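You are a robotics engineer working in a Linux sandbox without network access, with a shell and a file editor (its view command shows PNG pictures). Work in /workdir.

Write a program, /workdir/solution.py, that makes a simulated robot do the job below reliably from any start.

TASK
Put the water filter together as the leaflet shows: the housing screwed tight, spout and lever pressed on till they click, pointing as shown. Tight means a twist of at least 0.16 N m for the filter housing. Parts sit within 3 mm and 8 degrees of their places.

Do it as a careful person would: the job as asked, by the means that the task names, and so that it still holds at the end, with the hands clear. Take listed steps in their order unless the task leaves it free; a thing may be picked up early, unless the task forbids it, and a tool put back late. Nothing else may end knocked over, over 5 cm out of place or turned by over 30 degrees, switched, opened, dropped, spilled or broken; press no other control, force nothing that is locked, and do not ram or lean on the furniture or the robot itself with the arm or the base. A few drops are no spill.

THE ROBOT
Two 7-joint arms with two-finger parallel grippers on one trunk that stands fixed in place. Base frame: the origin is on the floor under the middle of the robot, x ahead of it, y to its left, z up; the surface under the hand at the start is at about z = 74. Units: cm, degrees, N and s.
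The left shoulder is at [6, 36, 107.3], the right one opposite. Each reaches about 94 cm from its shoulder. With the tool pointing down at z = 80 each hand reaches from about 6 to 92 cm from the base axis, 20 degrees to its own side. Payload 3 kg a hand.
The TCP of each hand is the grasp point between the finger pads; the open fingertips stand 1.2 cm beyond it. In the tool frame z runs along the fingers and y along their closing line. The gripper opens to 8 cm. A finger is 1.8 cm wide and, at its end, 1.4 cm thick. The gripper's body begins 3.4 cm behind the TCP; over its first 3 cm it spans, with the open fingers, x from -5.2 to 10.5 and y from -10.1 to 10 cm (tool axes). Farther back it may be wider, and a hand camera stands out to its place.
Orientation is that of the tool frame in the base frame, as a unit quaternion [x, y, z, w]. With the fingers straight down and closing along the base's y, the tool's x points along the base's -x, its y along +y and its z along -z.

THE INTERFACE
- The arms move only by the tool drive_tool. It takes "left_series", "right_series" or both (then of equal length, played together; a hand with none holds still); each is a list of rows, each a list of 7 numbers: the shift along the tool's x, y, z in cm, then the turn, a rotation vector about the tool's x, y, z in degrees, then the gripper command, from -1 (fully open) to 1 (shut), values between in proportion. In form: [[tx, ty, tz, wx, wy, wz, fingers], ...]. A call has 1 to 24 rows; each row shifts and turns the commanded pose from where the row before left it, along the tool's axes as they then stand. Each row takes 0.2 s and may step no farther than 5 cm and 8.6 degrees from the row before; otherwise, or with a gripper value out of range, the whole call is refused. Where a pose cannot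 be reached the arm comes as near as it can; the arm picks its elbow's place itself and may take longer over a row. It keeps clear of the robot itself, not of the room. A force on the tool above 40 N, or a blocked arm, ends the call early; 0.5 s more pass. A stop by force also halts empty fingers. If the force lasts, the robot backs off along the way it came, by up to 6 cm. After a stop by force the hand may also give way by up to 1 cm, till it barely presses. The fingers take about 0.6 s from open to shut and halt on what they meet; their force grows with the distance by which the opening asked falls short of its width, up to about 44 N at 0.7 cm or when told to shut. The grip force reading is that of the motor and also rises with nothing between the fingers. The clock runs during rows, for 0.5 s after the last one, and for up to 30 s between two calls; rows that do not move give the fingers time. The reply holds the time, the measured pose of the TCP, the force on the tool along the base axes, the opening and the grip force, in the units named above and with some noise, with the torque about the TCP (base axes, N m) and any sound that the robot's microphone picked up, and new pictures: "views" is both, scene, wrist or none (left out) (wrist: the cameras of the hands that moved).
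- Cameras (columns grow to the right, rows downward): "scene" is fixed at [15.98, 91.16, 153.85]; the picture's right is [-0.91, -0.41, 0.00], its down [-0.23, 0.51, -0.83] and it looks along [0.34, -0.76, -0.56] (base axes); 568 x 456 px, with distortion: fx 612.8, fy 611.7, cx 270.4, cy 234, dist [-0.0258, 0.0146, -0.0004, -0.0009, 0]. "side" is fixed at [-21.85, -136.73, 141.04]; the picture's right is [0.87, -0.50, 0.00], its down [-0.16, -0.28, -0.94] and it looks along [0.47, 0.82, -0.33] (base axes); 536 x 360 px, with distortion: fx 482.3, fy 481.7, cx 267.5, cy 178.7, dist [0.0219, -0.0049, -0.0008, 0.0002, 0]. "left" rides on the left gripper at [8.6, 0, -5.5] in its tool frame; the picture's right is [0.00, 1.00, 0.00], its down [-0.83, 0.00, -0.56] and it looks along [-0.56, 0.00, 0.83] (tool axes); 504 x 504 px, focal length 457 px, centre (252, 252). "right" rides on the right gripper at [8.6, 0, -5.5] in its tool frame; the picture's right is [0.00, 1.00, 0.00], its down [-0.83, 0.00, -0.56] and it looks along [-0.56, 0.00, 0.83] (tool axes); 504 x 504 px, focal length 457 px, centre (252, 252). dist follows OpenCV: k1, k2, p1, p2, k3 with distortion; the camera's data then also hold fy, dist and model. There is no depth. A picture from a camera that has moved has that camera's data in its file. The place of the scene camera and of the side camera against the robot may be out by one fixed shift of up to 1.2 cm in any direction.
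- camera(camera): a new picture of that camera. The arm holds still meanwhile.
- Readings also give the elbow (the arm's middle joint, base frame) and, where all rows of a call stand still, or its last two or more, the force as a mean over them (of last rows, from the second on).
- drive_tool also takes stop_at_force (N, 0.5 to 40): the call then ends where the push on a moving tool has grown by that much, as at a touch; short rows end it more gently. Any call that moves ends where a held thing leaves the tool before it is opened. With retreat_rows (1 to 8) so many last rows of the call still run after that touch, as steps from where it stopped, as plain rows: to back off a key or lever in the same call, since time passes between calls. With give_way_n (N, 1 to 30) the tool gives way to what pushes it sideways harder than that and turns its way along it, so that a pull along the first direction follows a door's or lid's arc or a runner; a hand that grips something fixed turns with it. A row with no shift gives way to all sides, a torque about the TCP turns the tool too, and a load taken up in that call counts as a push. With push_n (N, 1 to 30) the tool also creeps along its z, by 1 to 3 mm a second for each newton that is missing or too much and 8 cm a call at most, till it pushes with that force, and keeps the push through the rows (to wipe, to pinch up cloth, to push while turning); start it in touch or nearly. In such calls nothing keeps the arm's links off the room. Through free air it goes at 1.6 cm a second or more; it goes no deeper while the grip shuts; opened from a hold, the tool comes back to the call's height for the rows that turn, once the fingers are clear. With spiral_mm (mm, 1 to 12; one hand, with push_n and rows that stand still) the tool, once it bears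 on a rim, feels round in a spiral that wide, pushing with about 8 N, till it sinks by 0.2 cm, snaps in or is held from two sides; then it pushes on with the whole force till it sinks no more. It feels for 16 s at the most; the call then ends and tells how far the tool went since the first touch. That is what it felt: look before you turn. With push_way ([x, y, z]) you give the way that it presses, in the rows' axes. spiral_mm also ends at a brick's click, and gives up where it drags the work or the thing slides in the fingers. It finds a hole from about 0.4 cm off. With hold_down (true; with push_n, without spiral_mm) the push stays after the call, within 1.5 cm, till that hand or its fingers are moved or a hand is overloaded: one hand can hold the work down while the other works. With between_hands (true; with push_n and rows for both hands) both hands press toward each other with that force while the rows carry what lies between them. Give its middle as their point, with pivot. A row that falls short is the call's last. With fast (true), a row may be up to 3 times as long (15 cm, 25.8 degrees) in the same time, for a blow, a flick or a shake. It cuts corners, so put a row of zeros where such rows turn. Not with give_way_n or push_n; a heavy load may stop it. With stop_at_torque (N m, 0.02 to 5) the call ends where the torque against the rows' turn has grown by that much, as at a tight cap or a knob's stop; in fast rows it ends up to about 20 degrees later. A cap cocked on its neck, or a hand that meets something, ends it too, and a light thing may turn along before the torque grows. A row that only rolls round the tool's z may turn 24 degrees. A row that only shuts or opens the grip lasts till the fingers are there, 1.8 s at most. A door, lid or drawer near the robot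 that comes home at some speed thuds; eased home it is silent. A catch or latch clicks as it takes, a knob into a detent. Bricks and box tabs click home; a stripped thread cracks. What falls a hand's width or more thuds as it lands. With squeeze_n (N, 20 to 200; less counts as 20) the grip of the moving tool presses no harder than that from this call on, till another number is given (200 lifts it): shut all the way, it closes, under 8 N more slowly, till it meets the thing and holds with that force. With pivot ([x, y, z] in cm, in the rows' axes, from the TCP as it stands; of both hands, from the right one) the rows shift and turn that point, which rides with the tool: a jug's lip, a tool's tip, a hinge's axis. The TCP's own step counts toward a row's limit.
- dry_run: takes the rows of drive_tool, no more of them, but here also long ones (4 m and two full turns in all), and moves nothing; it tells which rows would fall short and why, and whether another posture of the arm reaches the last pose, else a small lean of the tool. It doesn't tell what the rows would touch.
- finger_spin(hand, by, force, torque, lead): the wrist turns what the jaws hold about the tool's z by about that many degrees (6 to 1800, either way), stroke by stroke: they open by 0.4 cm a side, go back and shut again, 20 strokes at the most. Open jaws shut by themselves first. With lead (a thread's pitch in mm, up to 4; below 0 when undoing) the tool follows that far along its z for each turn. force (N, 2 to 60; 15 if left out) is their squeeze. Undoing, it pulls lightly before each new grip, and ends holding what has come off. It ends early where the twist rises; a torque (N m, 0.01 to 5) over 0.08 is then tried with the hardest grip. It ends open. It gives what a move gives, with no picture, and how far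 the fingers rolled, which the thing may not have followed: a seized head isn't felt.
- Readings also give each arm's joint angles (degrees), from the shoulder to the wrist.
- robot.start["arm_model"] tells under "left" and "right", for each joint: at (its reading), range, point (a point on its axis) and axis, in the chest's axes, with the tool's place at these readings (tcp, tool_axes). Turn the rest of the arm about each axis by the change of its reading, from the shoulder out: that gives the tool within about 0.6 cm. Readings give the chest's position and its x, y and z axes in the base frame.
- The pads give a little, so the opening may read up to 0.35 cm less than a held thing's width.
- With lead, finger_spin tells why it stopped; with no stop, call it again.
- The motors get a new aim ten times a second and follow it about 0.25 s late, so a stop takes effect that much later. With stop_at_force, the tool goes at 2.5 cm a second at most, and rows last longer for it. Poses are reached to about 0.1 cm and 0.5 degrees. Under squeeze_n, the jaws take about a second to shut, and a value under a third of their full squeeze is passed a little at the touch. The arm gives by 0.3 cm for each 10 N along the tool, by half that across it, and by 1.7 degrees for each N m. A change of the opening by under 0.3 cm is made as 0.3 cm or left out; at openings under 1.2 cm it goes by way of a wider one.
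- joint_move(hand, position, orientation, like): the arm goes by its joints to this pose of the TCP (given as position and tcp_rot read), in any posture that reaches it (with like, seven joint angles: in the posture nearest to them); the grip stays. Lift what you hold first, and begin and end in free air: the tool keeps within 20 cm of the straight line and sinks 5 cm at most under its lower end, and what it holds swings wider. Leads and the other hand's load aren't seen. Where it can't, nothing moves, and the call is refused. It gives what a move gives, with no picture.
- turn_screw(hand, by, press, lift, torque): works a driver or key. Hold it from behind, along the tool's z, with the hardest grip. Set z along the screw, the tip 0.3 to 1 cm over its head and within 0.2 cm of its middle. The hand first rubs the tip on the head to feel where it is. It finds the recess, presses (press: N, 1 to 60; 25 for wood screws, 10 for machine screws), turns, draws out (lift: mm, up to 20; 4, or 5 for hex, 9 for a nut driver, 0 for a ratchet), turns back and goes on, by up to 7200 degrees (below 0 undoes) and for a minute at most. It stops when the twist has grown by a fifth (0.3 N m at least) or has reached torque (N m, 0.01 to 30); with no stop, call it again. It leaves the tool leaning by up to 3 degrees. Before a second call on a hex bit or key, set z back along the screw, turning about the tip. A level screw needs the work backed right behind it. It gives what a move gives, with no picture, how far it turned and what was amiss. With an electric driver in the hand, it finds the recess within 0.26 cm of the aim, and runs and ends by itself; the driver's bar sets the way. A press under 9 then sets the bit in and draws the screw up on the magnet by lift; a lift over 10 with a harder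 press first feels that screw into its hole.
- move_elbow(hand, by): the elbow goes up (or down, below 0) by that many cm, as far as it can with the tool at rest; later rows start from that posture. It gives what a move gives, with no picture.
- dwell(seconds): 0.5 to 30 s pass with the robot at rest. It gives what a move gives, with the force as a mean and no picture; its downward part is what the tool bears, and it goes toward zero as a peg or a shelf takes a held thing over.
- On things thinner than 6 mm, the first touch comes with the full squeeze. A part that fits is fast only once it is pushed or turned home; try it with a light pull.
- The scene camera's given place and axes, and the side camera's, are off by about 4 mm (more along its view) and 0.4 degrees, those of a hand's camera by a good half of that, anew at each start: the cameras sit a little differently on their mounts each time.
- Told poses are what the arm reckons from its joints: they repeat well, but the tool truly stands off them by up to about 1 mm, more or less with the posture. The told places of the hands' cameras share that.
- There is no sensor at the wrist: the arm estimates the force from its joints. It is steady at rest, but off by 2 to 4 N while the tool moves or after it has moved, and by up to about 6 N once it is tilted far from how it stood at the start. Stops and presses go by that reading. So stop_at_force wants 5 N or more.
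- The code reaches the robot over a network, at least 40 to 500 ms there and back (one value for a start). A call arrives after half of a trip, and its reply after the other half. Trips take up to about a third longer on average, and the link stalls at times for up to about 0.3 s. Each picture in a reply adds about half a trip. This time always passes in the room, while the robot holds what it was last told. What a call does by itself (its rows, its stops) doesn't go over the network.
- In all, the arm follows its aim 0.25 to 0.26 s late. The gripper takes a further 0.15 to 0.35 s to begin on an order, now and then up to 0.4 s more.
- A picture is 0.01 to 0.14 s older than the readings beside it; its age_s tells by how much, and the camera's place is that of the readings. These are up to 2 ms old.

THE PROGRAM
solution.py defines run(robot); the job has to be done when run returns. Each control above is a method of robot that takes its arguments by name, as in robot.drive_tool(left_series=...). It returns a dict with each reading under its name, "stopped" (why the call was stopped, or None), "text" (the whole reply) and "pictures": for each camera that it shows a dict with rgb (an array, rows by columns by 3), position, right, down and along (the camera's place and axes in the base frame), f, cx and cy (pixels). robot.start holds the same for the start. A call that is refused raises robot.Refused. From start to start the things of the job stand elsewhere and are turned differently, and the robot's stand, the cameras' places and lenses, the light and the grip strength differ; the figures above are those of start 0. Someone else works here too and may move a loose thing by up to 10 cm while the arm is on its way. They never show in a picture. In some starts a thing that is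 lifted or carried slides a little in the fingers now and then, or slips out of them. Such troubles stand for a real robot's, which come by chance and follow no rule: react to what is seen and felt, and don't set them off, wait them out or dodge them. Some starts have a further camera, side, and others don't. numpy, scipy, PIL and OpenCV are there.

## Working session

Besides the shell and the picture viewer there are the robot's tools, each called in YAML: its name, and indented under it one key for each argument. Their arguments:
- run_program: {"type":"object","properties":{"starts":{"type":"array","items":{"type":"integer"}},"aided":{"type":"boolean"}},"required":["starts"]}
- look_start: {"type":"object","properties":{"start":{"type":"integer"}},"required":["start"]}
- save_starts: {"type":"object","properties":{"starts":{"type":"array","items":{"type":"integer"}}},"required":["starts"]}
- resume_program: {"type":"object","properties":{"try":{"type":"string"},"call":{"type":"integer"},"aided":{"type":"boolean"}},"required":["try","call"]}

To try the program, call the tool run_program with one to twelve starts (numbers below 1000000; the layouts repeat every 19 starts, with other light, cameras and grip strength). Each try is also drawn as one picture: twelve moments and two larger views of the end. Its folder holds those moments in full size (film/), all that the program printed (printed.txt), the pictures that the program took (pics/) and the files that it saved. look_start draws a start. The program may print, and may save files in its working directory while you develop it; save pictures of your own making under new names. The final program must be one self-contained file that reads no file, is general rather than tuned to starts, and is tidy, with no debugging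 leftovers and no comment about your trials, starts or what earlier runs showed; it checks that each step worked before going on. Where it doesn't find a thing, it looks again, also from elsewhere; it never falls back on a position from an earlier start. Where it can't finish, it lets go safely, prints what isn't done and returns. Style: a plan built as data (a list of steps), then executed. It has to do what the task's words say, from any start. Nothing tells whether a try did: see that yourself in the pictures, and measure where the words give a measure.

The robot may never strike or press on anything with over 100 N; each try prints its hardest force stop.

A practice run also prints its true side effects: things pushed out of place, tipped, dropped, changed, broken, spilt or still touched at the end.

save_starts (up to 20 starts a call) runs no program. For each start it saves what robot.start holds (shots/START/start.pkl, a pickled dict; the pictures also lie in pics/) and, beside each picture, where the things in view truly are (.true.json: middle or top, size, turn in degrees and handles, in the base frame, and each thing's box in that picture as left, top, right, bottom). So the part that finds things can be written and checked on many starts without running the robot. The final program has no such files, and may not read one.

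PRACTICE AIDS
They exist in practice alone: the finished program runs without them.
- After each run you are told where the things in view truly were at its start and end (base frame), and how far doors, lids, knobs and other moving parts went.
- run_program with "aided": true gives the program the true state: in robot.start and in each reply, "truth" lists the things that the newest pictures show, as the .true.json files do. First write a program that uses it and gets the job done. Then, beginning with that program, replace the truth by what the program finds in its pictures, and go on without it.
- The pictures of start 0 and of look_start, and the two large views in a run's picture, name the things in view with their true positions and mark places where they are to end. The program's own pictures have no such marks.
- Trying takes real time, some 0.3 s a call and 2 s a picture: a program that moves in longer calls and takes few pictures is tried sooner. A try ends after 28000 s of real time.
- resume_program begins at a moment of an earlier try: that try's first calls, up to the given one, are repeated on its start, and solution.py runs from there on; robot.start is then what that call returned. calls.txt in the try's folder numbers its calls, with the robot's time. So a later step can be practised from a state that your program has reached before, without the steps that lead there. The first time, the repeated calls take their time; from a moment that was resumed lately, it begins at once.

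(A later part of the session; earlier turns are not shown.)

```bash
cd /workdir/dev; cat src/h_planning.py src/d_parts.py
```

```text
# ---------------------------------------------------------------- choosing grips and ways

LOOK_FROM = 7.0
CRUISE = TABLE + 23.0


class Room:
    """What stands on the table: known things, and clutter of which only the rough bulk is known.

    The things count as smaller by `leeway`, and everything as taller by `headroom`. `shunned` lists arms with tool
    poses at which something went wrong.
    """

    def __init__(self, things, clutter, shunned, leeway=0.0, headroom=0.0):
        self.things, self.shunned, self.leeway = things, shunned, leeway
        skins = np.vstack([np.zeros((0, 3))] + [thing.skin for thing in things])
        self.points, self.clutter = [np.vstack([points + rise * Z for rise in {0.0, headroom}])
                                     for points in (skins, clutter)]

    @staticmethod
    def least_gaps(points, poses, bodies):
        gaps = np.full(len(poses), 3.0)
        for body in bodies:
            low, high = body.shape.hull.min(0) - 3, body.shape.hull.max(0) + 3
            for k, pose in enumerate(poses):
                local = carry(inverse(pose @ body.pose), points)
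                local = local[((local > low) & (local < high)).all(1)]
                if len(local):
                    gaps[k] = min(gaps[k], body.shape.gap(local).min())
        return gaps

    def clearance(self, poses, bodies):
        """How near the bodies, which ride with the tool, come to a known thing at each pose; 3 cm at the most."""
        places = np.reshape(poses, (-1, 4, 4))[:, :3, 3]
        low, high = places.min(0, initial=999) - 32, places.max(0, initial=-999) + 32
        near = ((self.points > low) & (self.points < high)).all(1)
        return self.least_gaps(self.points[near], poses, bodies) + self.leeway

    def mishaps(self, arm, tools):
        """How often something went wrong for the arm near each of the tool poses. Other turns count less."""
        return sum((np.linalg.norm(tools[:, :3, 3] - pose[:3, 3], axis=1) < 3)
                   * np.where(np.einsum("kij,ij->k", tools[:, :3, :3], pose[:3, :3]) > 2.6, 1.0, 0.3)
                   for other, pose in self.shunned if other is arm)

    def arm_clearance(self, chain, joints):
        balls = chain.balls(joints)
        gaps = [thing.gap(balls) for thing in self.things if thing.shape is LEAFLET] + [balls[..., 2] - TABLE - 6]
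        return np.min(gaps, axis=(0, 2)) - 6.0


def lowest(poses, bodies):
    """The height of the lowest point of the bodies at each pose."""
    poses = np.reshape(poses, (-1, 4, 4))
    return (poses[:, 2, :3] @ np.vstack([body.hull for body in bodies]).T).min(1) + poses[:, 2, 3]


def level_gaps(spots, points):
    """How far each spot is from the nearest of the points, seen from above."""
    return np.array([np.linalg.norm((points - spot)[:, :2], axis=1).min(initial=99.0) for spot in spots])


def way_across(chain, start, end, joints):
    """Poses and postures that lead from start to end within the joints' ranges, by the shorter turn if it can be."""
    short = spin_between(start, end)
    for spin in (short, short - 360 * np.sign(short)):
        path = between(start, end, spin, stride=1.5, swing=3.75)
        postures, spare = chain.follow(path, joints)
        if spare[2:].min(initial=9) > 2:
            return path, postures
    return None, None


def is_clear(poses, bodies, room, margin):
    """At which of the poses the bodies keep the margin from the table and the things on it."""
    return ((lowest(poses, bodies) > TABLE + 1.5 * margin) & (room.clearance(poses, bodies) > margin)
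            & (room.least_gaps(room.clutter, poses, bodies) > margin - 1))


def sagging(path, ends, bodies, room):
    """The level path, let down with gentle slopes wherever there is room under it, at its ends to the heights given."""
    path, sag = np.array(path), np.zeros(len(path))
    for depth in range(1, 25):
        deeper = sag == depth - 1
        if deeper.any():
            sag[deeper] += is_clear(shift(z=-depth) @ path[deeper], bodies, room, 2.1)
    sag[[0, -1]] = np.minimum(sag[[0, -1]], path[0, 2, 3] - np.array(ends))
    apart = np.abs(np.subtract.outer(range(len(path)), range(len(path))))
    sag = (sag + 1.5 * np.maximum(apart - 1, 0)).min(1)
    return [raised(pose, -depth) for pose, depth in zip(path, sag)]


def way_by_rows(arm, goal, room):
    """Poses that lead to the goal low over the table, rising only where the things on the way require it."""
    ends = arm.aim[2, 3], goal[2, 3]
    for height in range(0, 22, 2):
        start, end = [at_level(pose, max(ends) + height) for pose in (arm.aim, goal)]
        across, postures = way_across(arm.chain, start, end, arm.joints)
        if across is None or not is_clear([start] * (height > 0) + across[:-1], arm.bodies, room, 1.0).all():
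            continue
        low = sagging([start] + across, ends, arm.bodies, room)
        for path in (low, [start] + across):
            postures, spare = arm.chain.follow(path, arm.joints)
            if spare[3:].min(initial=9) > 2 and room.arm_clearance(arm.chain, postures).min() > 1:
                return between(arm.aim, path[0], stride=3) + path[:0:-2][::-1] + between(path[-1], goal, stride=3)
    return None


def way_up(chain, pose, joints, bodies, level, straighten):
    """Poses that lift the bodies to a level and turn the tool toward pointing down, as far as the arm can do so.

    Gives them with the last posture.
    """
    top = raised(pose, max(level - lowest(pose, bodies)[0], 0))
    axis = np.cross(top[:3, 2], -Z)
    turned = frame(top[:3, 3], (turn(unit(axis), straighten * (180 - lean(top))) @ top)[:3, :3])
    path = [pose] + between(pose, top) * (distance(pose, top) > 0.5) + between(top, turned) * (angle(top, turned) > 5)
    postures, spare = chain.follow(path, joints)
    count = 1 + np.cumprod(spare[1:] > 0).sum()
    return path[:count], postures[count - 1]


def way_by_joints(arm, goal, room):
    """Poses that lead up from the tool and down to the goal, and the posture to swing into between them."""
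    bodies, posture, ways = arm.bodies, arm.chain.postures([goal])[0][0], []
    for level, straighten in itertools.product(CRUISE + np.arange(0, 21, 4), (0.0, 0.6)):
        up, start = way_up(arm.chain, arm.aim, arm.joints, bodies, level, straighten)
        down, end = way_up(arm.chain, goal, posture, bodies, level, straighten)
        sweep = np.linspace(start, end, 24)
        tools = arm.chain.forward(sweep)[0]
        margin = min(room.clearance(tools[1:-1], bodies).min() - 2.5, room.arm_clearance(arm.chain, sweep).min() - 1,
                     lowest(tools, bodies).min() - TABLE - 12)
        ways.append((margin, (up[1:], down[::-1], end)))
        if margin > 0:
            break
    return max(ways, key=first)[1]


class Grip(NamedTuple):
    """A way to hold a part: the tool's pose in the part's frame, and the part's width between the pads."""
    tool: np.ndarray
    width: float
    for_seating: bool
    cost: float
    slack: float = 1.8
    back_out: float = 0.0

    @property
    def opening(self):
        return min(self.width + self.slack, 8.0)


def grips(shape, height, width, spins=(0,), tilts=(0,), for_seating=True, cost=0.0, depth=PAD_MIDDLE, axis=UPRIGHT):
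    """The grips at a height on the z of the frame `axis`, `depth` beyond the TCP, that leave the part room."""
    found = []
    for spin, tilt in itertools.product(spins, tilts):
        tool = axis @ shift(z=height) @ turn(Z, spin) @ DOWN @ turn(Y, tilt) @ shift(z=-depth)
        skin = carry(inverse(tool), shape.skin)
        if PALM.gap(skin).min() > 0.25 and Fingers(width + 0.3).gap(skin).min() > 0.04:
            found.append(Grip(tool, width, for_seating, cost + abs(tilt) / 60))
    return found


class Reach:
    """How well each arm can hold a part at a pose: by each grip, and in each of the part's equal positions."""

    def __init__(self, arms, pose, equals, grips, room, margin=0.3):
        self.places = np.array([pose @ equal for equal in equals])
        tools = np.array([self.places @ grip.tool for grip in grips]).reshape(-1, 4, 4)
        openings = np.repeat([grip.opening for grip in grips], len(equals))
        gaps = np.minimum(lowest(tools, hand(8)[:1]) - TABLE - 0.3, 2.0)
        for opening in set(openings):
            gaps[(openings == opening) & (lowest(tools, hand(opening)[1:]) < TABLE - 0.2)] = -1
        postures = {arm: self.postures(arm.chain, tools, gaps > margin, room) for arm in arms}
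        gaps[np.max([spare for _, spare in postures.values()], axis=0) < 5] = -1
        crowding = np.zeros(len(tools))
        for opening, height in itertools.product(set(openings), (0, 3, 6)):
            some = (openings == opening) & (gaps > margin)
            gaps[some] = np.minimum(gaps[some], room.clearance(shift(z=height) @ tools[some], hand(opening)))
            if height == 0:
                crowding[some] = np.clip(2 - Room.least_gaps(room.clutter, tools[some], hand(opening)), 0, 3)
        self.worth, self.joints = {}, {}
        for arm, (joints, spare) in postures.items():
            worth = np.minimum(spare, 30) / 30 + np.sqrt(np.maximum(gaps, 0)) * 1.5 - crowding
            mishaps = room.mishaps(arm, tools)
            worth -= np.abs(joints[:, [2, 4]]).sum(1) / 200 + mishaps
            usable = (spare >= 5) & (gaps > margin) & (mishaps < 2)
            self.worth[arm] = np.where(usable, worth, -np.inf).reshape(len(grips), -1)
            self.joints[arm] = joints.reshape(len(grips), -1, 7)

    @staticmethod
    def postures(chain, tools, some, room):
        """The postures for some of the tool poses, and the degrees that they have to spare there and just above.

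        Reaching far across, toward the other arm or close by the trunk, counts as having little to spare.
        """
        joints, spare = np.zeros((len(tools), 7)), np.full(len(tools), -90.0)
        if some.any():
            joints[some], there = chain.postures(tools[some])
            above = chain.solve(shift(z=LOOK_FROM) @ tools[some], joints[some], 4)[1]
            outward = np.sign(chain.shoulder[1]) * np.c_[tools[some, 1, 3], chain.balls(joints[some])[:, 0, 1]]
            across = 3 * (outward + np.minimum(tools[some, :1, 3], (35, 27.5))).min(1)
            spare[some] = np.where(room.arm_clearance(chain, joints[some]) > 1, np.min([there, above, across], 0), -90)
        return joints, spare

    def by_grip(self):
        return np.max([worth.max(1) for worth in self.worth.values()], axis=0)


class Hold:
    """The reach of a part that an arm holds already."""

    def __init__(self, arm):
        self.places = np.array([arm.held.pose])
        self.worth, self.joints = {arm: np.zeros((1, 1))}, {arm: arm.joints[None, None]}


class Leg(NamedTuple):
    """One carry: the part's pose as it is taken and as it is put down, and whether that is on its seat."""
    worth: float
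    arm: Arm
    grip: Grip
    start: np.ndarray
    end: np.ndarray
    to_seat: bool = False


def best_leg(start, end, grips):
    """The best carry between two reaches that needs no change of posture on the way, or None."""
    legs = []
    likeness = np.einsum("sij,eij->se", start.places[:, :3, :3], end.places[:, :3, :3])
    turning = np.degrees(np.arccos(np.clip((likeness - 1) / 2, -1, 1)))
    for arm in start.worth:
        swing = np.abs(start.joints[arm][:, :, None] - end.joints[arm][:, None]).max(-1)
        worth = start.worth[arm][:, :, None] + end.worth[arm][:, None] - swing / 300 - turning / 250
        worth -= np.array([grip.cost for grip in grips])[:, None, None]
        ranked = np.argsort(-worth, axis=None)[:np.isfinite(worth).sum()]
        for rank in np.unique(np.geomspace(1, len(ranked), 12).astype(int)) if len(ranked) else []:
            g, s, e = np.unravel_index(ranked[rank - 1], worth.shape)
            legs.append((worth[g, s, e], arm, grips[g], start.places[s], end.places[e], start.joints[arm][g, s]))
    for *leg, joints in sorted(legs, key=first, reverse=True):
        leg = Leg(*leg)
        tools = [place @ leg.grip.tool for place in (leg.start, leg.end)]
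        level = max(tool[2, 3] for tool in tools) + LOOK_FROM
        if way_across(leg.arm.chain, *[at_level(tool, level) for tool in tools], joints)[0]:
            return leg
    return None


def best_few(grips, worth, count=10):
    order = np.argsort(-(worth - [grip.cost for grip in grips]))
    order = order[np.isfinite(worth[order])]
    return [grips[k] for k in order[::len(order) // count + 1]]


def plan_leg(arms, step, pose, seat, stops, room):
    """The next carry of a part: to its seat if one grip serves both ends, else to a stop for a new grip, else None.

    If the seat is more than one stop away, the stop is that which leaves the part most upright and open to most grips.
    """
    def reach(at, grips, **margin):
        return Reach(arms, at, step.equals, grips, room, **margin)

    seating = [grip for grip in step.grips if grip.for_seating]
    seating = [grip for grip, worth in zip(seating, reach(seat, seating).by_grip()) if np.isfinite(worth)]
    if not seating:
        return None
    at_seat = reach(seat, seating)
    holder = next((arm for arm in arms if arm.load), None)
    if holder:
        taking, at_start = [holder.grip._replace(tool=inverse(holder.load.pose))], Hold(holder)
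        direct = holder.grip.for_seating and best_leg(at_start, reach(seat, taking, margin=0.1), taking)
    else:
        direct = best_leg(reach(pose, seating), at_seat, seating)
    if direct:
        return direct._replace(to_seat=True)
    if not holder:
        taking = best_few(step.grips, reach(pose, step.grips).by_grip())
        if not taking:
            return None
        at_start = reach(pose, taking)
    seating = best_few(seating, at_seat.by_grip())
    spares = [grip for grip in step.grips if not grip.for_seating]
    at_seat, routes, detours = reach(seat, seating), [], []
    for _, alike in itertools.groupby(stops, key=lambda stop: round(lean(stop))):
        for stop in alike:
            leg = best_leg(at_start, reach(stop, taking), taking)
            last = leg and best_leg(reach(stop, seating), at_seat, seating)
            if last:
                routes.append((leg.worth + last.worth - distance(pose, stop) / 40, leg))
            elif leg and distance(pose, stop) > 5:
                detours.append((np.isfinite(reach(stop, spares).by_grip()).sum() + leg.worth / 10, leg))
            if len(routes) == 6:
                break
        if routes or detours:
            return max(routes or detours, key=first)[1]
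    return None


# ---------------------------------------------------------------- the parts, each standing as it does in the filter

TABLE = 74.0
POST, SOCKET, STEM = shift(-3.3, 0), shift(5.2, 1.8), shift(4.5, -2.6)
ARCH = [(2.7 - 2.7 * np.cos(a), 0, 8.6 + 2.7 * np.sin(a)) for a in np.radians(np.arange(0, 181, 15))] + [(5.4, 0, 7.3)]


def rubber_seal(width):
    """The seal, squeezed to a width along its y."""
    return Shape([Solid(1.3, 0, 1.2, "red", bore=0.63, lead_in=0.11, bevel=(0.11, 0.11),
                        at=np.diag([1, width / 2.6, 1, 1]))])


BASE = Shape([
    box((-8.4, -5.3, 0), (8.4, 5.3, 2.6), "pale", corner=4.9, bevel=(0.2, 0.4)),
    Solid(3.1, 2.6, 3.8, "pale", bore=2.75, bevel=(0, 0.13), at=POST),
    Solid(0.6, 2.6, 5.8, "pale", bevel=(0, 0.14), at=POST),
    Solid(1.11, 2.6, 4.6, "pale", bore=0.52, lead_in=0.1, bevel=(0, 0.1), at=SOCKET),
    Solid(0.8, 2.6, 3.1, "pale", bevel=(0, 0.06), at=STEM),
    Solid(0.3, 3.1, 3.97, "pale", bevel=(0, 0.05), at=STEM),
    rod((-3.3, 5.3, 1.2), (-3.3, 7.1, 1.2), 0.3, "pale")])
SEAL = rubber_seal(2.6)
CARTRIDGE = Shape([Solid(1.7, 0, 7.3, "dark", bore=0.64, lead_in=0.13, bevel=(0.13, 0.13))])
SLEEVE = Shape([Solid(2.51, 0, 8.4, "pale", bore=1.75, lead_in=0.08, bevel=(0.09, 0.09))])
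STOPPER = Shape([Solid(0.55, 0, 1.0, "blue"), Solid(2.4, 1.0, 1.35, "blue"),
                 Solid(0.9, 1.35, 2.6, "blue", bevel=(0, 0.1))])
HOUSING = Shape([Solid(3.6, 0, 1.4, "blue", bore=3.19, bevel=(0.08, 0.08)), Solid(3.51, 1.4, 10.6, "glass", bore=3.2),
                 Solid(3.28, 10.6, 11.1, "glass"), Solid(1.92, 11.1, 12.93, "blue")])
SPOUT = Shape([Solid(0.5, 0, 1.6, "chrome"), Solid(0.95, 1.6, 3.1, "chrome"), rod((0, 0, 3.1), ARCH[0], 0.45, "chrome")]
              + [rod(a, b, 0.45, "chrome") for a, b in zip(ARCH, ARCH[1:])])
LEVER = Shape([Solid(1.25, 0, 1.8, "blue", bevel=(0.07, 0.08)),
               box((-0.3, 0.7, 1.0), (0.3, 1.7, 3.35), "blue", corner=0.13, at=turn(X, 90), rims=False)])
STAND = Shape([box((-7, -3, 0), (7, 3, 1.1), "wood")]
              + [Solid(1.3, 1.1, 2.7, "wood", bore=0.6, at=shift(x)) for x in (2.0, -4.3)])
LEAFLET = Shape([box((0, -22, 0), (10, 22, 30.5), "pale", at=turn(Y, 30))], spacing=1.5)

IN_STAND = shift(2.0, 0, 1.37) @ turn(Y, 3)
IN_SOCKET = SOCKET @ shift(z=3.1)


def resting(shape, *turns):
    """The poses in which a shape lies on the table after each of the turns, its middle over the origin."""
    return [shift(*-carry(pose, shape.middle)[:2], -carry(pose, shape.hull)[:, 2].min()) @ pose for pose in turns]


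class Kind(NamedTuple):
    """What a thing looks like and how it can lie. Round things are the same after any turn about their z."""
    name: str
    shape: Shape
    paint: str
    tips: list
    round: bool = False
    thin: bool = False


UPRIGHT, LYING, UPSIDE_DOWN = np.eye(4), turn(Y, 90), turn(Y, 180)
DROOP = 17.0
KINDS = {kind.name: kind for kind in [
    Kind("base", BASE, "pale", [UPRIGHT]),
    Kind("housing", HOUSING, "glass", [LYING, UPRIGHT], True),
    Kind("stand", STAND, "wood", [UPRIGHT]),
    Kind("sleeve", SLEEVE, "pale", [UPRIGHT, LYING], True),
    Kind("cartridge", CARTRIDGE, "dark", [UPRIGHT, LYING], True),
    Kind("stopper", STOPPER, "blue", [UPRIGHT, turn(Y, 27), UPSIDE_DOWN, turn(Y, 141)], True),
    Kind("lever", LEVER, "blue", [UPRIGHT, UPSIDE_DOWN] + [turn(X, DROOP) @ turn(Y, side) for side in (90, -90)]),
    Kind("seal", SEAL, "red", [UPRIGHT, LYING], True),
    Kind("spout", SPOUT, "pale", [turn(X, 93.4), turn(X, -93.4)], thin=True),
]}
```

```bash
cd /workdir/dev; cat src/e_vision.py src/g_arm.py
```

```text
# ---------------------------------------------------------------- pictures

PAINTS = {name: np.uint16(1 << bit) for bit, name in enumerate(
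    ["any", "table", "chrome", "red", "wood", "blue", "glass", "pale", "dark"])}


def filled(like, pixels):
    """A mask as large as `like`, with the convex hull of the pixels set."""
    corners = cv2.convexHull(np.rint(np.clip(pixels, -2000, 2000) * 16).astype(np.int32))
    return cv2.fillConvexPoly(np.zeros(like.shape[:2], np.uint8), corners, 1, shift=4)


class View:
    """A picture of a hand camera, with the pose that it was taken from and what of the robot is in the way."""

    def __init__(self, picture, pose, in_front):
        self.rgb, self.focal = picture["rgb"], picture["f"]
        self.centre = np.array([picture["cx"], picture["cy"]]) - 0.5
        self.size = np.array(self.rgb.shape[1::-1])
        self.pose, self.eye, self.in_front = pose, pose[:3, 3], in_front
        self.smooth = cv2.GaussianBlur(self.rgb.astype(np.float32), (0, 0), 0.8)

    def project(self, points):
        p = (points - self.eye) @ self.pose[:3, :3]
        return p[..., :2] / np.maximum(p[..., 2:], 0.1) * self.focal + self.centre

    def faces(self, points):
        return bool(((points - self.eye) @ self.pose[:3, 2]).max() > 1)

    def shows(self, pixels, margin=0):
        return ((pixels >= margin) & (pixels <= self.size - 1 - margin)).all(-1)

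    def scale(self, point):
        """Pixels to the centimetre at a point."""
        return self.focal / max((point - self.eye) @ self.pose[:3, 2], 5.0)

    def sample(self, layer, pixels, border=cv2.BORDER_REPLICATE):
        return cv2.remap(layer, pixels.astype(np.float32), None, cv2.INTER_LINEAR, borderMode=border)

    def silhouette(self, things):
        """Which pixels the things cover."""
        cover = np.zeros(self.rgb.shape[:2], np.uint8)
        for thing in things:
            for solid in thing.shape.solids:
                corners = carry(thing.pose, solid.hull)
                cover |= filled(cover, self.project(corners)) * self.faces(corners)
        return cover > 0

    def paints(self):
        """For each pixel the paints that it may have, as bits. Colours are taken against the wood of the table."""
        tone = np.log(self.smooth + 4)
        red, blue = tone[..., 0] - tone[..., 1], tone[..., 2] - tone[..., 1]
        wood = (red > 0) & (red < 0.3) & (blue > -0.7) & (blue < -0.12) & (red < -0.9 * blue)
        tone -= np.median(tone[wood], axis=0) if wood.mean() > 0.03 else np.log([150, 130, 100])
        red, cold, light = tone[..., 0] - tone[..., 1], tone[..., 2] - tone[..., 0], tone[..., 1]
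        table = (np.abs(cold) < 0.11) & (np.abs(red) < 0.09) & (light > -0.9)
        masks = {"table": table, "chrome": ~table | (np.abs(light) > 0.4),
                 "red": (red > 0.4) & (cold < -0.25) & (cold > -1.25 * red),
                 "wood": (cold < -0.15) & (red > 0.08) & (red < 0.4), "blue": cold > 0.7,
                 "glass": (cold > 0.33) & (light > -0.9), "pale": (cold > 0.11) & (cold < 0.52) & (light > -0.7),
                 "dark": (light < -0.55) & (cold > 0.05) & (cold < 0.7)}
        return sum(mask * PAINTS[name] for name, mask in masks.items())

    def edge_strength(self, pixels, across, reach):
        """How strong an edge runs across each given way, at half pixels from -reach to reach. From 0 to 1."""
        steps = np.arange(-reach - 1, reach + 1.1, 0.5)[:, None]
        sideways = across[:, None, ::-1] * (1, -1)
        line = pixels[:, None] + steps * across[:, None]
        colours = np.mean([self.sample(self.smooth, line + k * sideways) for k in (-1.5, 0.0, 1.5)], axis=0)
        change = np.linalg.norm(colours[:, 4:] - colours[:, :-4], axis=2) / (colours[:, 2:-2].mean(2) + 40)
        return change ** 2 / (change ** 2 + 0.07 ** 2) * 0.8 + 0.2 * change / (change + 0.5)


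# ---------------------------------------------------------------- fitting a shape to the edges in pictures

class Outline:
    """The visible edges of a thing in some views, and how they would move with it about the frame `hinge`."""

    def __init__(self, thing, views, others, hinge, reach):
        self.reach = reach
        rates, strengths = [np.zeros((0, 6))], [np.zeros((0, 4 * reach + 1))]
        for view in views:
            points, ways = thing.shape.edges(carry(inverse(thing.pose), view.eye))
            points, ways = carry(thing.pose, points), ways @ thing.pose[:3, :3].T
            seen = view.shows(view.project(points), 3)
            for blocker in others + view.in_front:
                seen[seen] = ~blocker.hides(points[seen], view.eye)
            if not seen.any():
                continue
            points, ways = points[seen], ways[seen]
            pixels = view.project(points)
            across = unit(view.project(points + 0.01 * ways) - pixels)[:, ::-1] * (1, -1)
            axes = hinge[:3, :3].T
            flows = list(axes) + [np.radians(np.cross(axis, points - hinge[:3, 3])) for axis in axes]
            rates.append(np.column_stack([((view.project(points + 0.01 * flow) - pixels) * across).sum(1) / 0.01
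                                          for flow in flows]))
            strengths.append(view.edge_strength(pixels, across, reach))
        self.rates, strength = np.vstack(rates), np.vstack(strengths)
        self.count = len(self.rates)
        before, here, after = strength[:, :-2], strength[:, 1:-1], strength[:, 2:]
        self.peaks = np.where((here > before) & (here >= after), here, 0.0)
        self.places = (np.arange(1 - 2 * reach, 2 * reach)
                       + np.clip((before - after) / np.minimum(2 * (before + after - 2 * here), -1e-9), -1, 1)) / 2

    def search(self, doubt):
        """The change, out of a grid over the three most doubtful ways, that lays most edges on edges."""
        sway = doubt * np.sqrt(np.mean(self.rates ** 2, axis=0))
        ways = [k for k in np.argsort(-sway)[:3] if sway[k] > 0.7]
        counts = [int(np.clip(2 * sway[k], 2, 9)) for k in ways]
        changes = np.zeros((int(np.prod([2 * n + 1 for n in counts])), 6))
        changes[:, ways] = list(itertools.product(*[np.linspace(-2.5, 2.5, 2 * n + 1) for n in counts]))
        blur = max([1.0] + [1.5 * sway[k] / n for k, n in zip(ways, counts)])
        bell = np.exp(-0.5 * (np.arange(-int(5 * blur), int(5 * blur) + 1) / (2 * blur)) ** 2)
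        worth = np.max([w * np.roll(self.peaks, k - len(bell) // 2, 1) for k, w in enumerate(bell)], axis=0)
        some = np.arange(0, self.count, self.count // 400 + 1)
        bins = np.rint(2 * (changes * doubt) @ self.rates[some].T).astype(int) + 2 * self.reach - 1
        score = worth[some, np.clip(bins, 0, worth.shape[1] - 1)].mean(1) - 0.004 * (changes ** 2).sum(1)
        return changes[score.argmax()] * doubt

    def nearest(self, change, slack):
        """For each point after the change: the pixels to its likeliest edge, and how much that counts."""
        misses = self.places - (self.rates @ change)[:, None]
        worth = self.peaks / (1 + (misses / slack) ** 2)
        pick = np.arange(self.count), worth.argmax(1)
        return misses[pick], worth[pick] / (1 + (misses[pick] / slack) ** 2)

    def settle(self, doubt, so_far, slack):
        """The change that weighs the edges against the pose first believed, which lies `so_far` behind."""
        change, belief = np.zeros(6), np.diag(doubt ** -2.0)
        for wide in (2.0, 1.5, 1.0, 1.0):
            misses, weights = self.nearest(change, wide * slack)
            weighted = self.rates.T * weights * min(1.0, 60 / self.count)
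            change += np.linalg.solve(weighted @ self.rates + belief, weighted @ misses - belief @ (so_far + change))
        return change


def fit(thing, views, others, doubt, hinge=None, solid=True):
    """Lay the thing on the pictures' edges. Gives it, and the share of its visible edges that the pictures bear out.

    `doubt` is how far it may be off, along (cm) and about (degrees) the axes of `hinge`.
    """
    hinge = frame(thing.middle) if hinge is None else hinge
    doubt, total = np.maximum(doubt, 1e-4), np.zeros(6)
    slack = 1.0 if len(views) == 1 else 1.8
    size = np.linalg.norm(thing.hull - hinge[:3, 3], axis=1).max()
    sway = max(doubt[:3].max(), np.radians(doubt[3:].max()) * size) * max(view.scale(thing.middle) for view in views)
    now = thing
    for search in (1.0, 0.25, 0.0, 0.0):
        outline = Outline(now, views, others + [now] * solid, hinge, int(min(3 * search * sway, 90)) + 6)
        if outline.count < 12:
            return thing, 0.0
        total += outline.search(search * doubt) if search else outline.settle(doubt, total, slack)
        now = thing.moved(hinge @ frame(total[:3]) @ turn(total[3:], 1) @ inverse(hinge))
    return now, float(outline.nearest(np.zeros(6), 2 * slack)[1].mean())


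# ---------------------------------------------------------------- one arm


class Trouble(Exception):
    """Something did not go as it should. The step may be tried again."""


class Blocked(Trouble):
    """An arm did not get where it should."""


class Dropped(Trouble):
    """What the hand held has left it."""


class Arm:
    """One arm with its gripper and camera.

    `aim` is where the tool is taken to be, `load` what it holds (in the tool frame) and `grip` how it took that.
    """

    def __init__(self, robot, side):
        start = robot.start
        chest = frame(start["chest position"], np.array(start["chest axes"]).T)
        self.robot, self.side, self.chain = robot, side, Chain(start["arm_model"][side], chest)
        self.park = shift(38, 52 if side == "left" else -52, TABLE + 34) @ DOWN
        self.mount, self.mount_support = CAMERA, 0.7
        self.opening, self.load, self.grip, self.clicked = 8.0, None, None, False
        self.read(start)
        self.aim = self.pose

    def read(self, reply):
        def reading(name):
            return np.array(reply[f"{self.side}_{name}"], float)

        self.pose = frame(reading("position"), Rotation.from_quat(reading("tcp_rot")).as_matrix())
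        self.joints, self.width = reading("joint angles"), float(reading("width"))
        self.clicked |= any(sound in str(reply.get("heard")) for sound in ("snap", "click"))
        stopped = reply.get("stopped")
        if self.load and (self.width < self.opening + 0.05 or "left the tool" in str(stopped)):
            self.aim = self.pose
            raise Dropped(f"a part slipped out of the {self.side} hand")
        return stopped

    def order(self, control, **arguments):
        """Make a call that moves the arm. Gives the reason if it was refused or stopped early."""
        try:
            return self.read(control(**arguments))
        except self.robot.Refused as refusal:
            return str(refusal)

    @property
    def held(self):
        return self.load.moved(self.aim)

    @property
    def bodies(self):
        return hand(self.width) + [self.load] * bool(self.load)

    @property
    def slide_room(self):
        """How far the load may slide down between the fingers and still be held."""
        return float(np.clip(self.held.hull[:, 2].max() - self.aim[2, 3], 0, 2.5))

    def play(self, path, **options):
        """Go through the poses. Gives the reason if the robot stopped early."""
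        for begin in range(0, len(path), 24):
            rows = []
            for pose in path[begin:begin + 24]:
                step = (inverse(self.aim) @ pose)[:3, 3]
                rows.append(np.r_[step, rotation_between(self.aim, pose), 1 - self.opening / 4].tolist())
                self.aim = pose
            stopped = self.order(self.robot.drive_tool, **{f"{self.side}_series": rows}, **options)
            if stopped or "push_n" in options:
                self.aim = self.pose
            if stopped:
                return stopped
        return None

    def follow(self, path):
        """Go through the poses in free air."""
        stopped = self.play(path)
        if stopped or distance(self.pose, self.aim) > 1.5 or angle(self.pose, self.aim) > 4:
            self.aim = self.pose
            raise Blocked(f"the {self.side} arm fell short: {stopped or 'out of reach'}")

    def line(self, goal, stride=4.0):
        self.follow(between(self.aim, goal, stride=stride))

    def feel_to(self, goal, force, last_stride=0.2):
        """Go straight to the goal, slowly at the end, and stop at a touch. Gives the centimetres still to go."""
        path = between(self.aim, goal, stride=last_stride, swing=2.0)
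        quick = max(len(path) - int(1.2 / last_stride), 0)
        self.play(path[:quick][::-2][::-1] + path[quick:], stop_at_force=force)
        if distance(self.aim, self.pose) > 0.25:
            self.ease_off()
        return distance(self.pose, goal)

    def feel_for_hole(self):
        """From a touch on a rim, circle with a light push downward till the load sinks in."""
        self.play([self.aim] * 3, push_n=8, spiral_mm=3, push_way=(-self.aim[2, :3]).tolist())

    def roll(self, degrees, stride, wait=0, **options):
        """Turn about the tool's z, after some rows at rest."""
        turns = [self.aim @ turn(Z, part) for part in spread(0, degrees, stride)[1:]]
        return self.play([self.aim] * wait + turns, **options)

    def roll_room(self, way):
        """Degrees that the wrist can still roll about the tool's z, forward (1) or back (-1)."""
        rising = way * self.chain.axes[6] @ self.chain.tool[:3, 2] > 0
        return self.chain.high[6] - self.joints[6] if rising else self.joints[6] - self.chain.low[6]

    def ease_off(self):
        """Take back the part of a push that is still bent into the arm."""
        self.play([at_level(self.aim, max(self.aim[2, 3], self.pose[2, 3]))])

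    def jaws(self, opening):
        self.opening = float(np.clip(opening, 0, 8))
        self.play([self.aim])

    def close_on(self, name, squeeze=9.0):
        """Shut the jaws by `squeeze` beyond the width of the grip, and check that they meet the part."""
        self.jaws(self.grip.width - squeeze)
        if not max(self.grip.width - 0.45, self.opening + 0.06) < self.width < self.grip.width + 0.25:
            raise Trouble(f"the fingers closed to {self.width:.1f} cm, not on the {name}")

    def let_go(self):
        self.load = None
        self.jaws(self.grip.opening)

    def reaches(self, goal):
        return self.chain.postures([goal])[1][0] > 4

    def jump(self, goal, joints):
        """Go by the joints, into the given posture."""
        stopped = self.order(self.robot.joint_move, hand=self.side, position=goal[:3, 3].tolist(), like=joints.tolist(),
                             orientation=Rotation.from_matrix(goal[:3, :3]).as_quat().tolist())
        self.aim = self.pose
        if stopped:
            raise Blocked(f"the {self.side} arm fell short: {stopped}")

    def look(self):
        """Take a picture. The finger pads in it tell how the camera really sits on its mount."""
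        picture = self.robot.camera(camera=self.side)["pictures"][self.side]
        axes = Rotation.from_matrix(np.array([picture[name] for name in ("right", "down", "along")]).T)
        self.aim = frame(picture["position"], axes.as_matrix()) @ inverse(CAMERA)
        fingers = Thing(Fingers(self.width), np.eye(4))
        if not self.load and self.mount_support < 0.86:
            doubt = np.array([0.17, 0.17, 0.3, 0.03, 0.03, 0.15])
            seen, support = fit(fingers, [View(picture, CAMERA, [])], [], doubt, CAMERA, solid=False)
            if support > self.mount_support:
                self.mount, self.mount_support = inverse(seen.pose) @ CAMERA, support
        return View(picture, self.aim @ self.mount, [fingers.moved(self.aim)])
```

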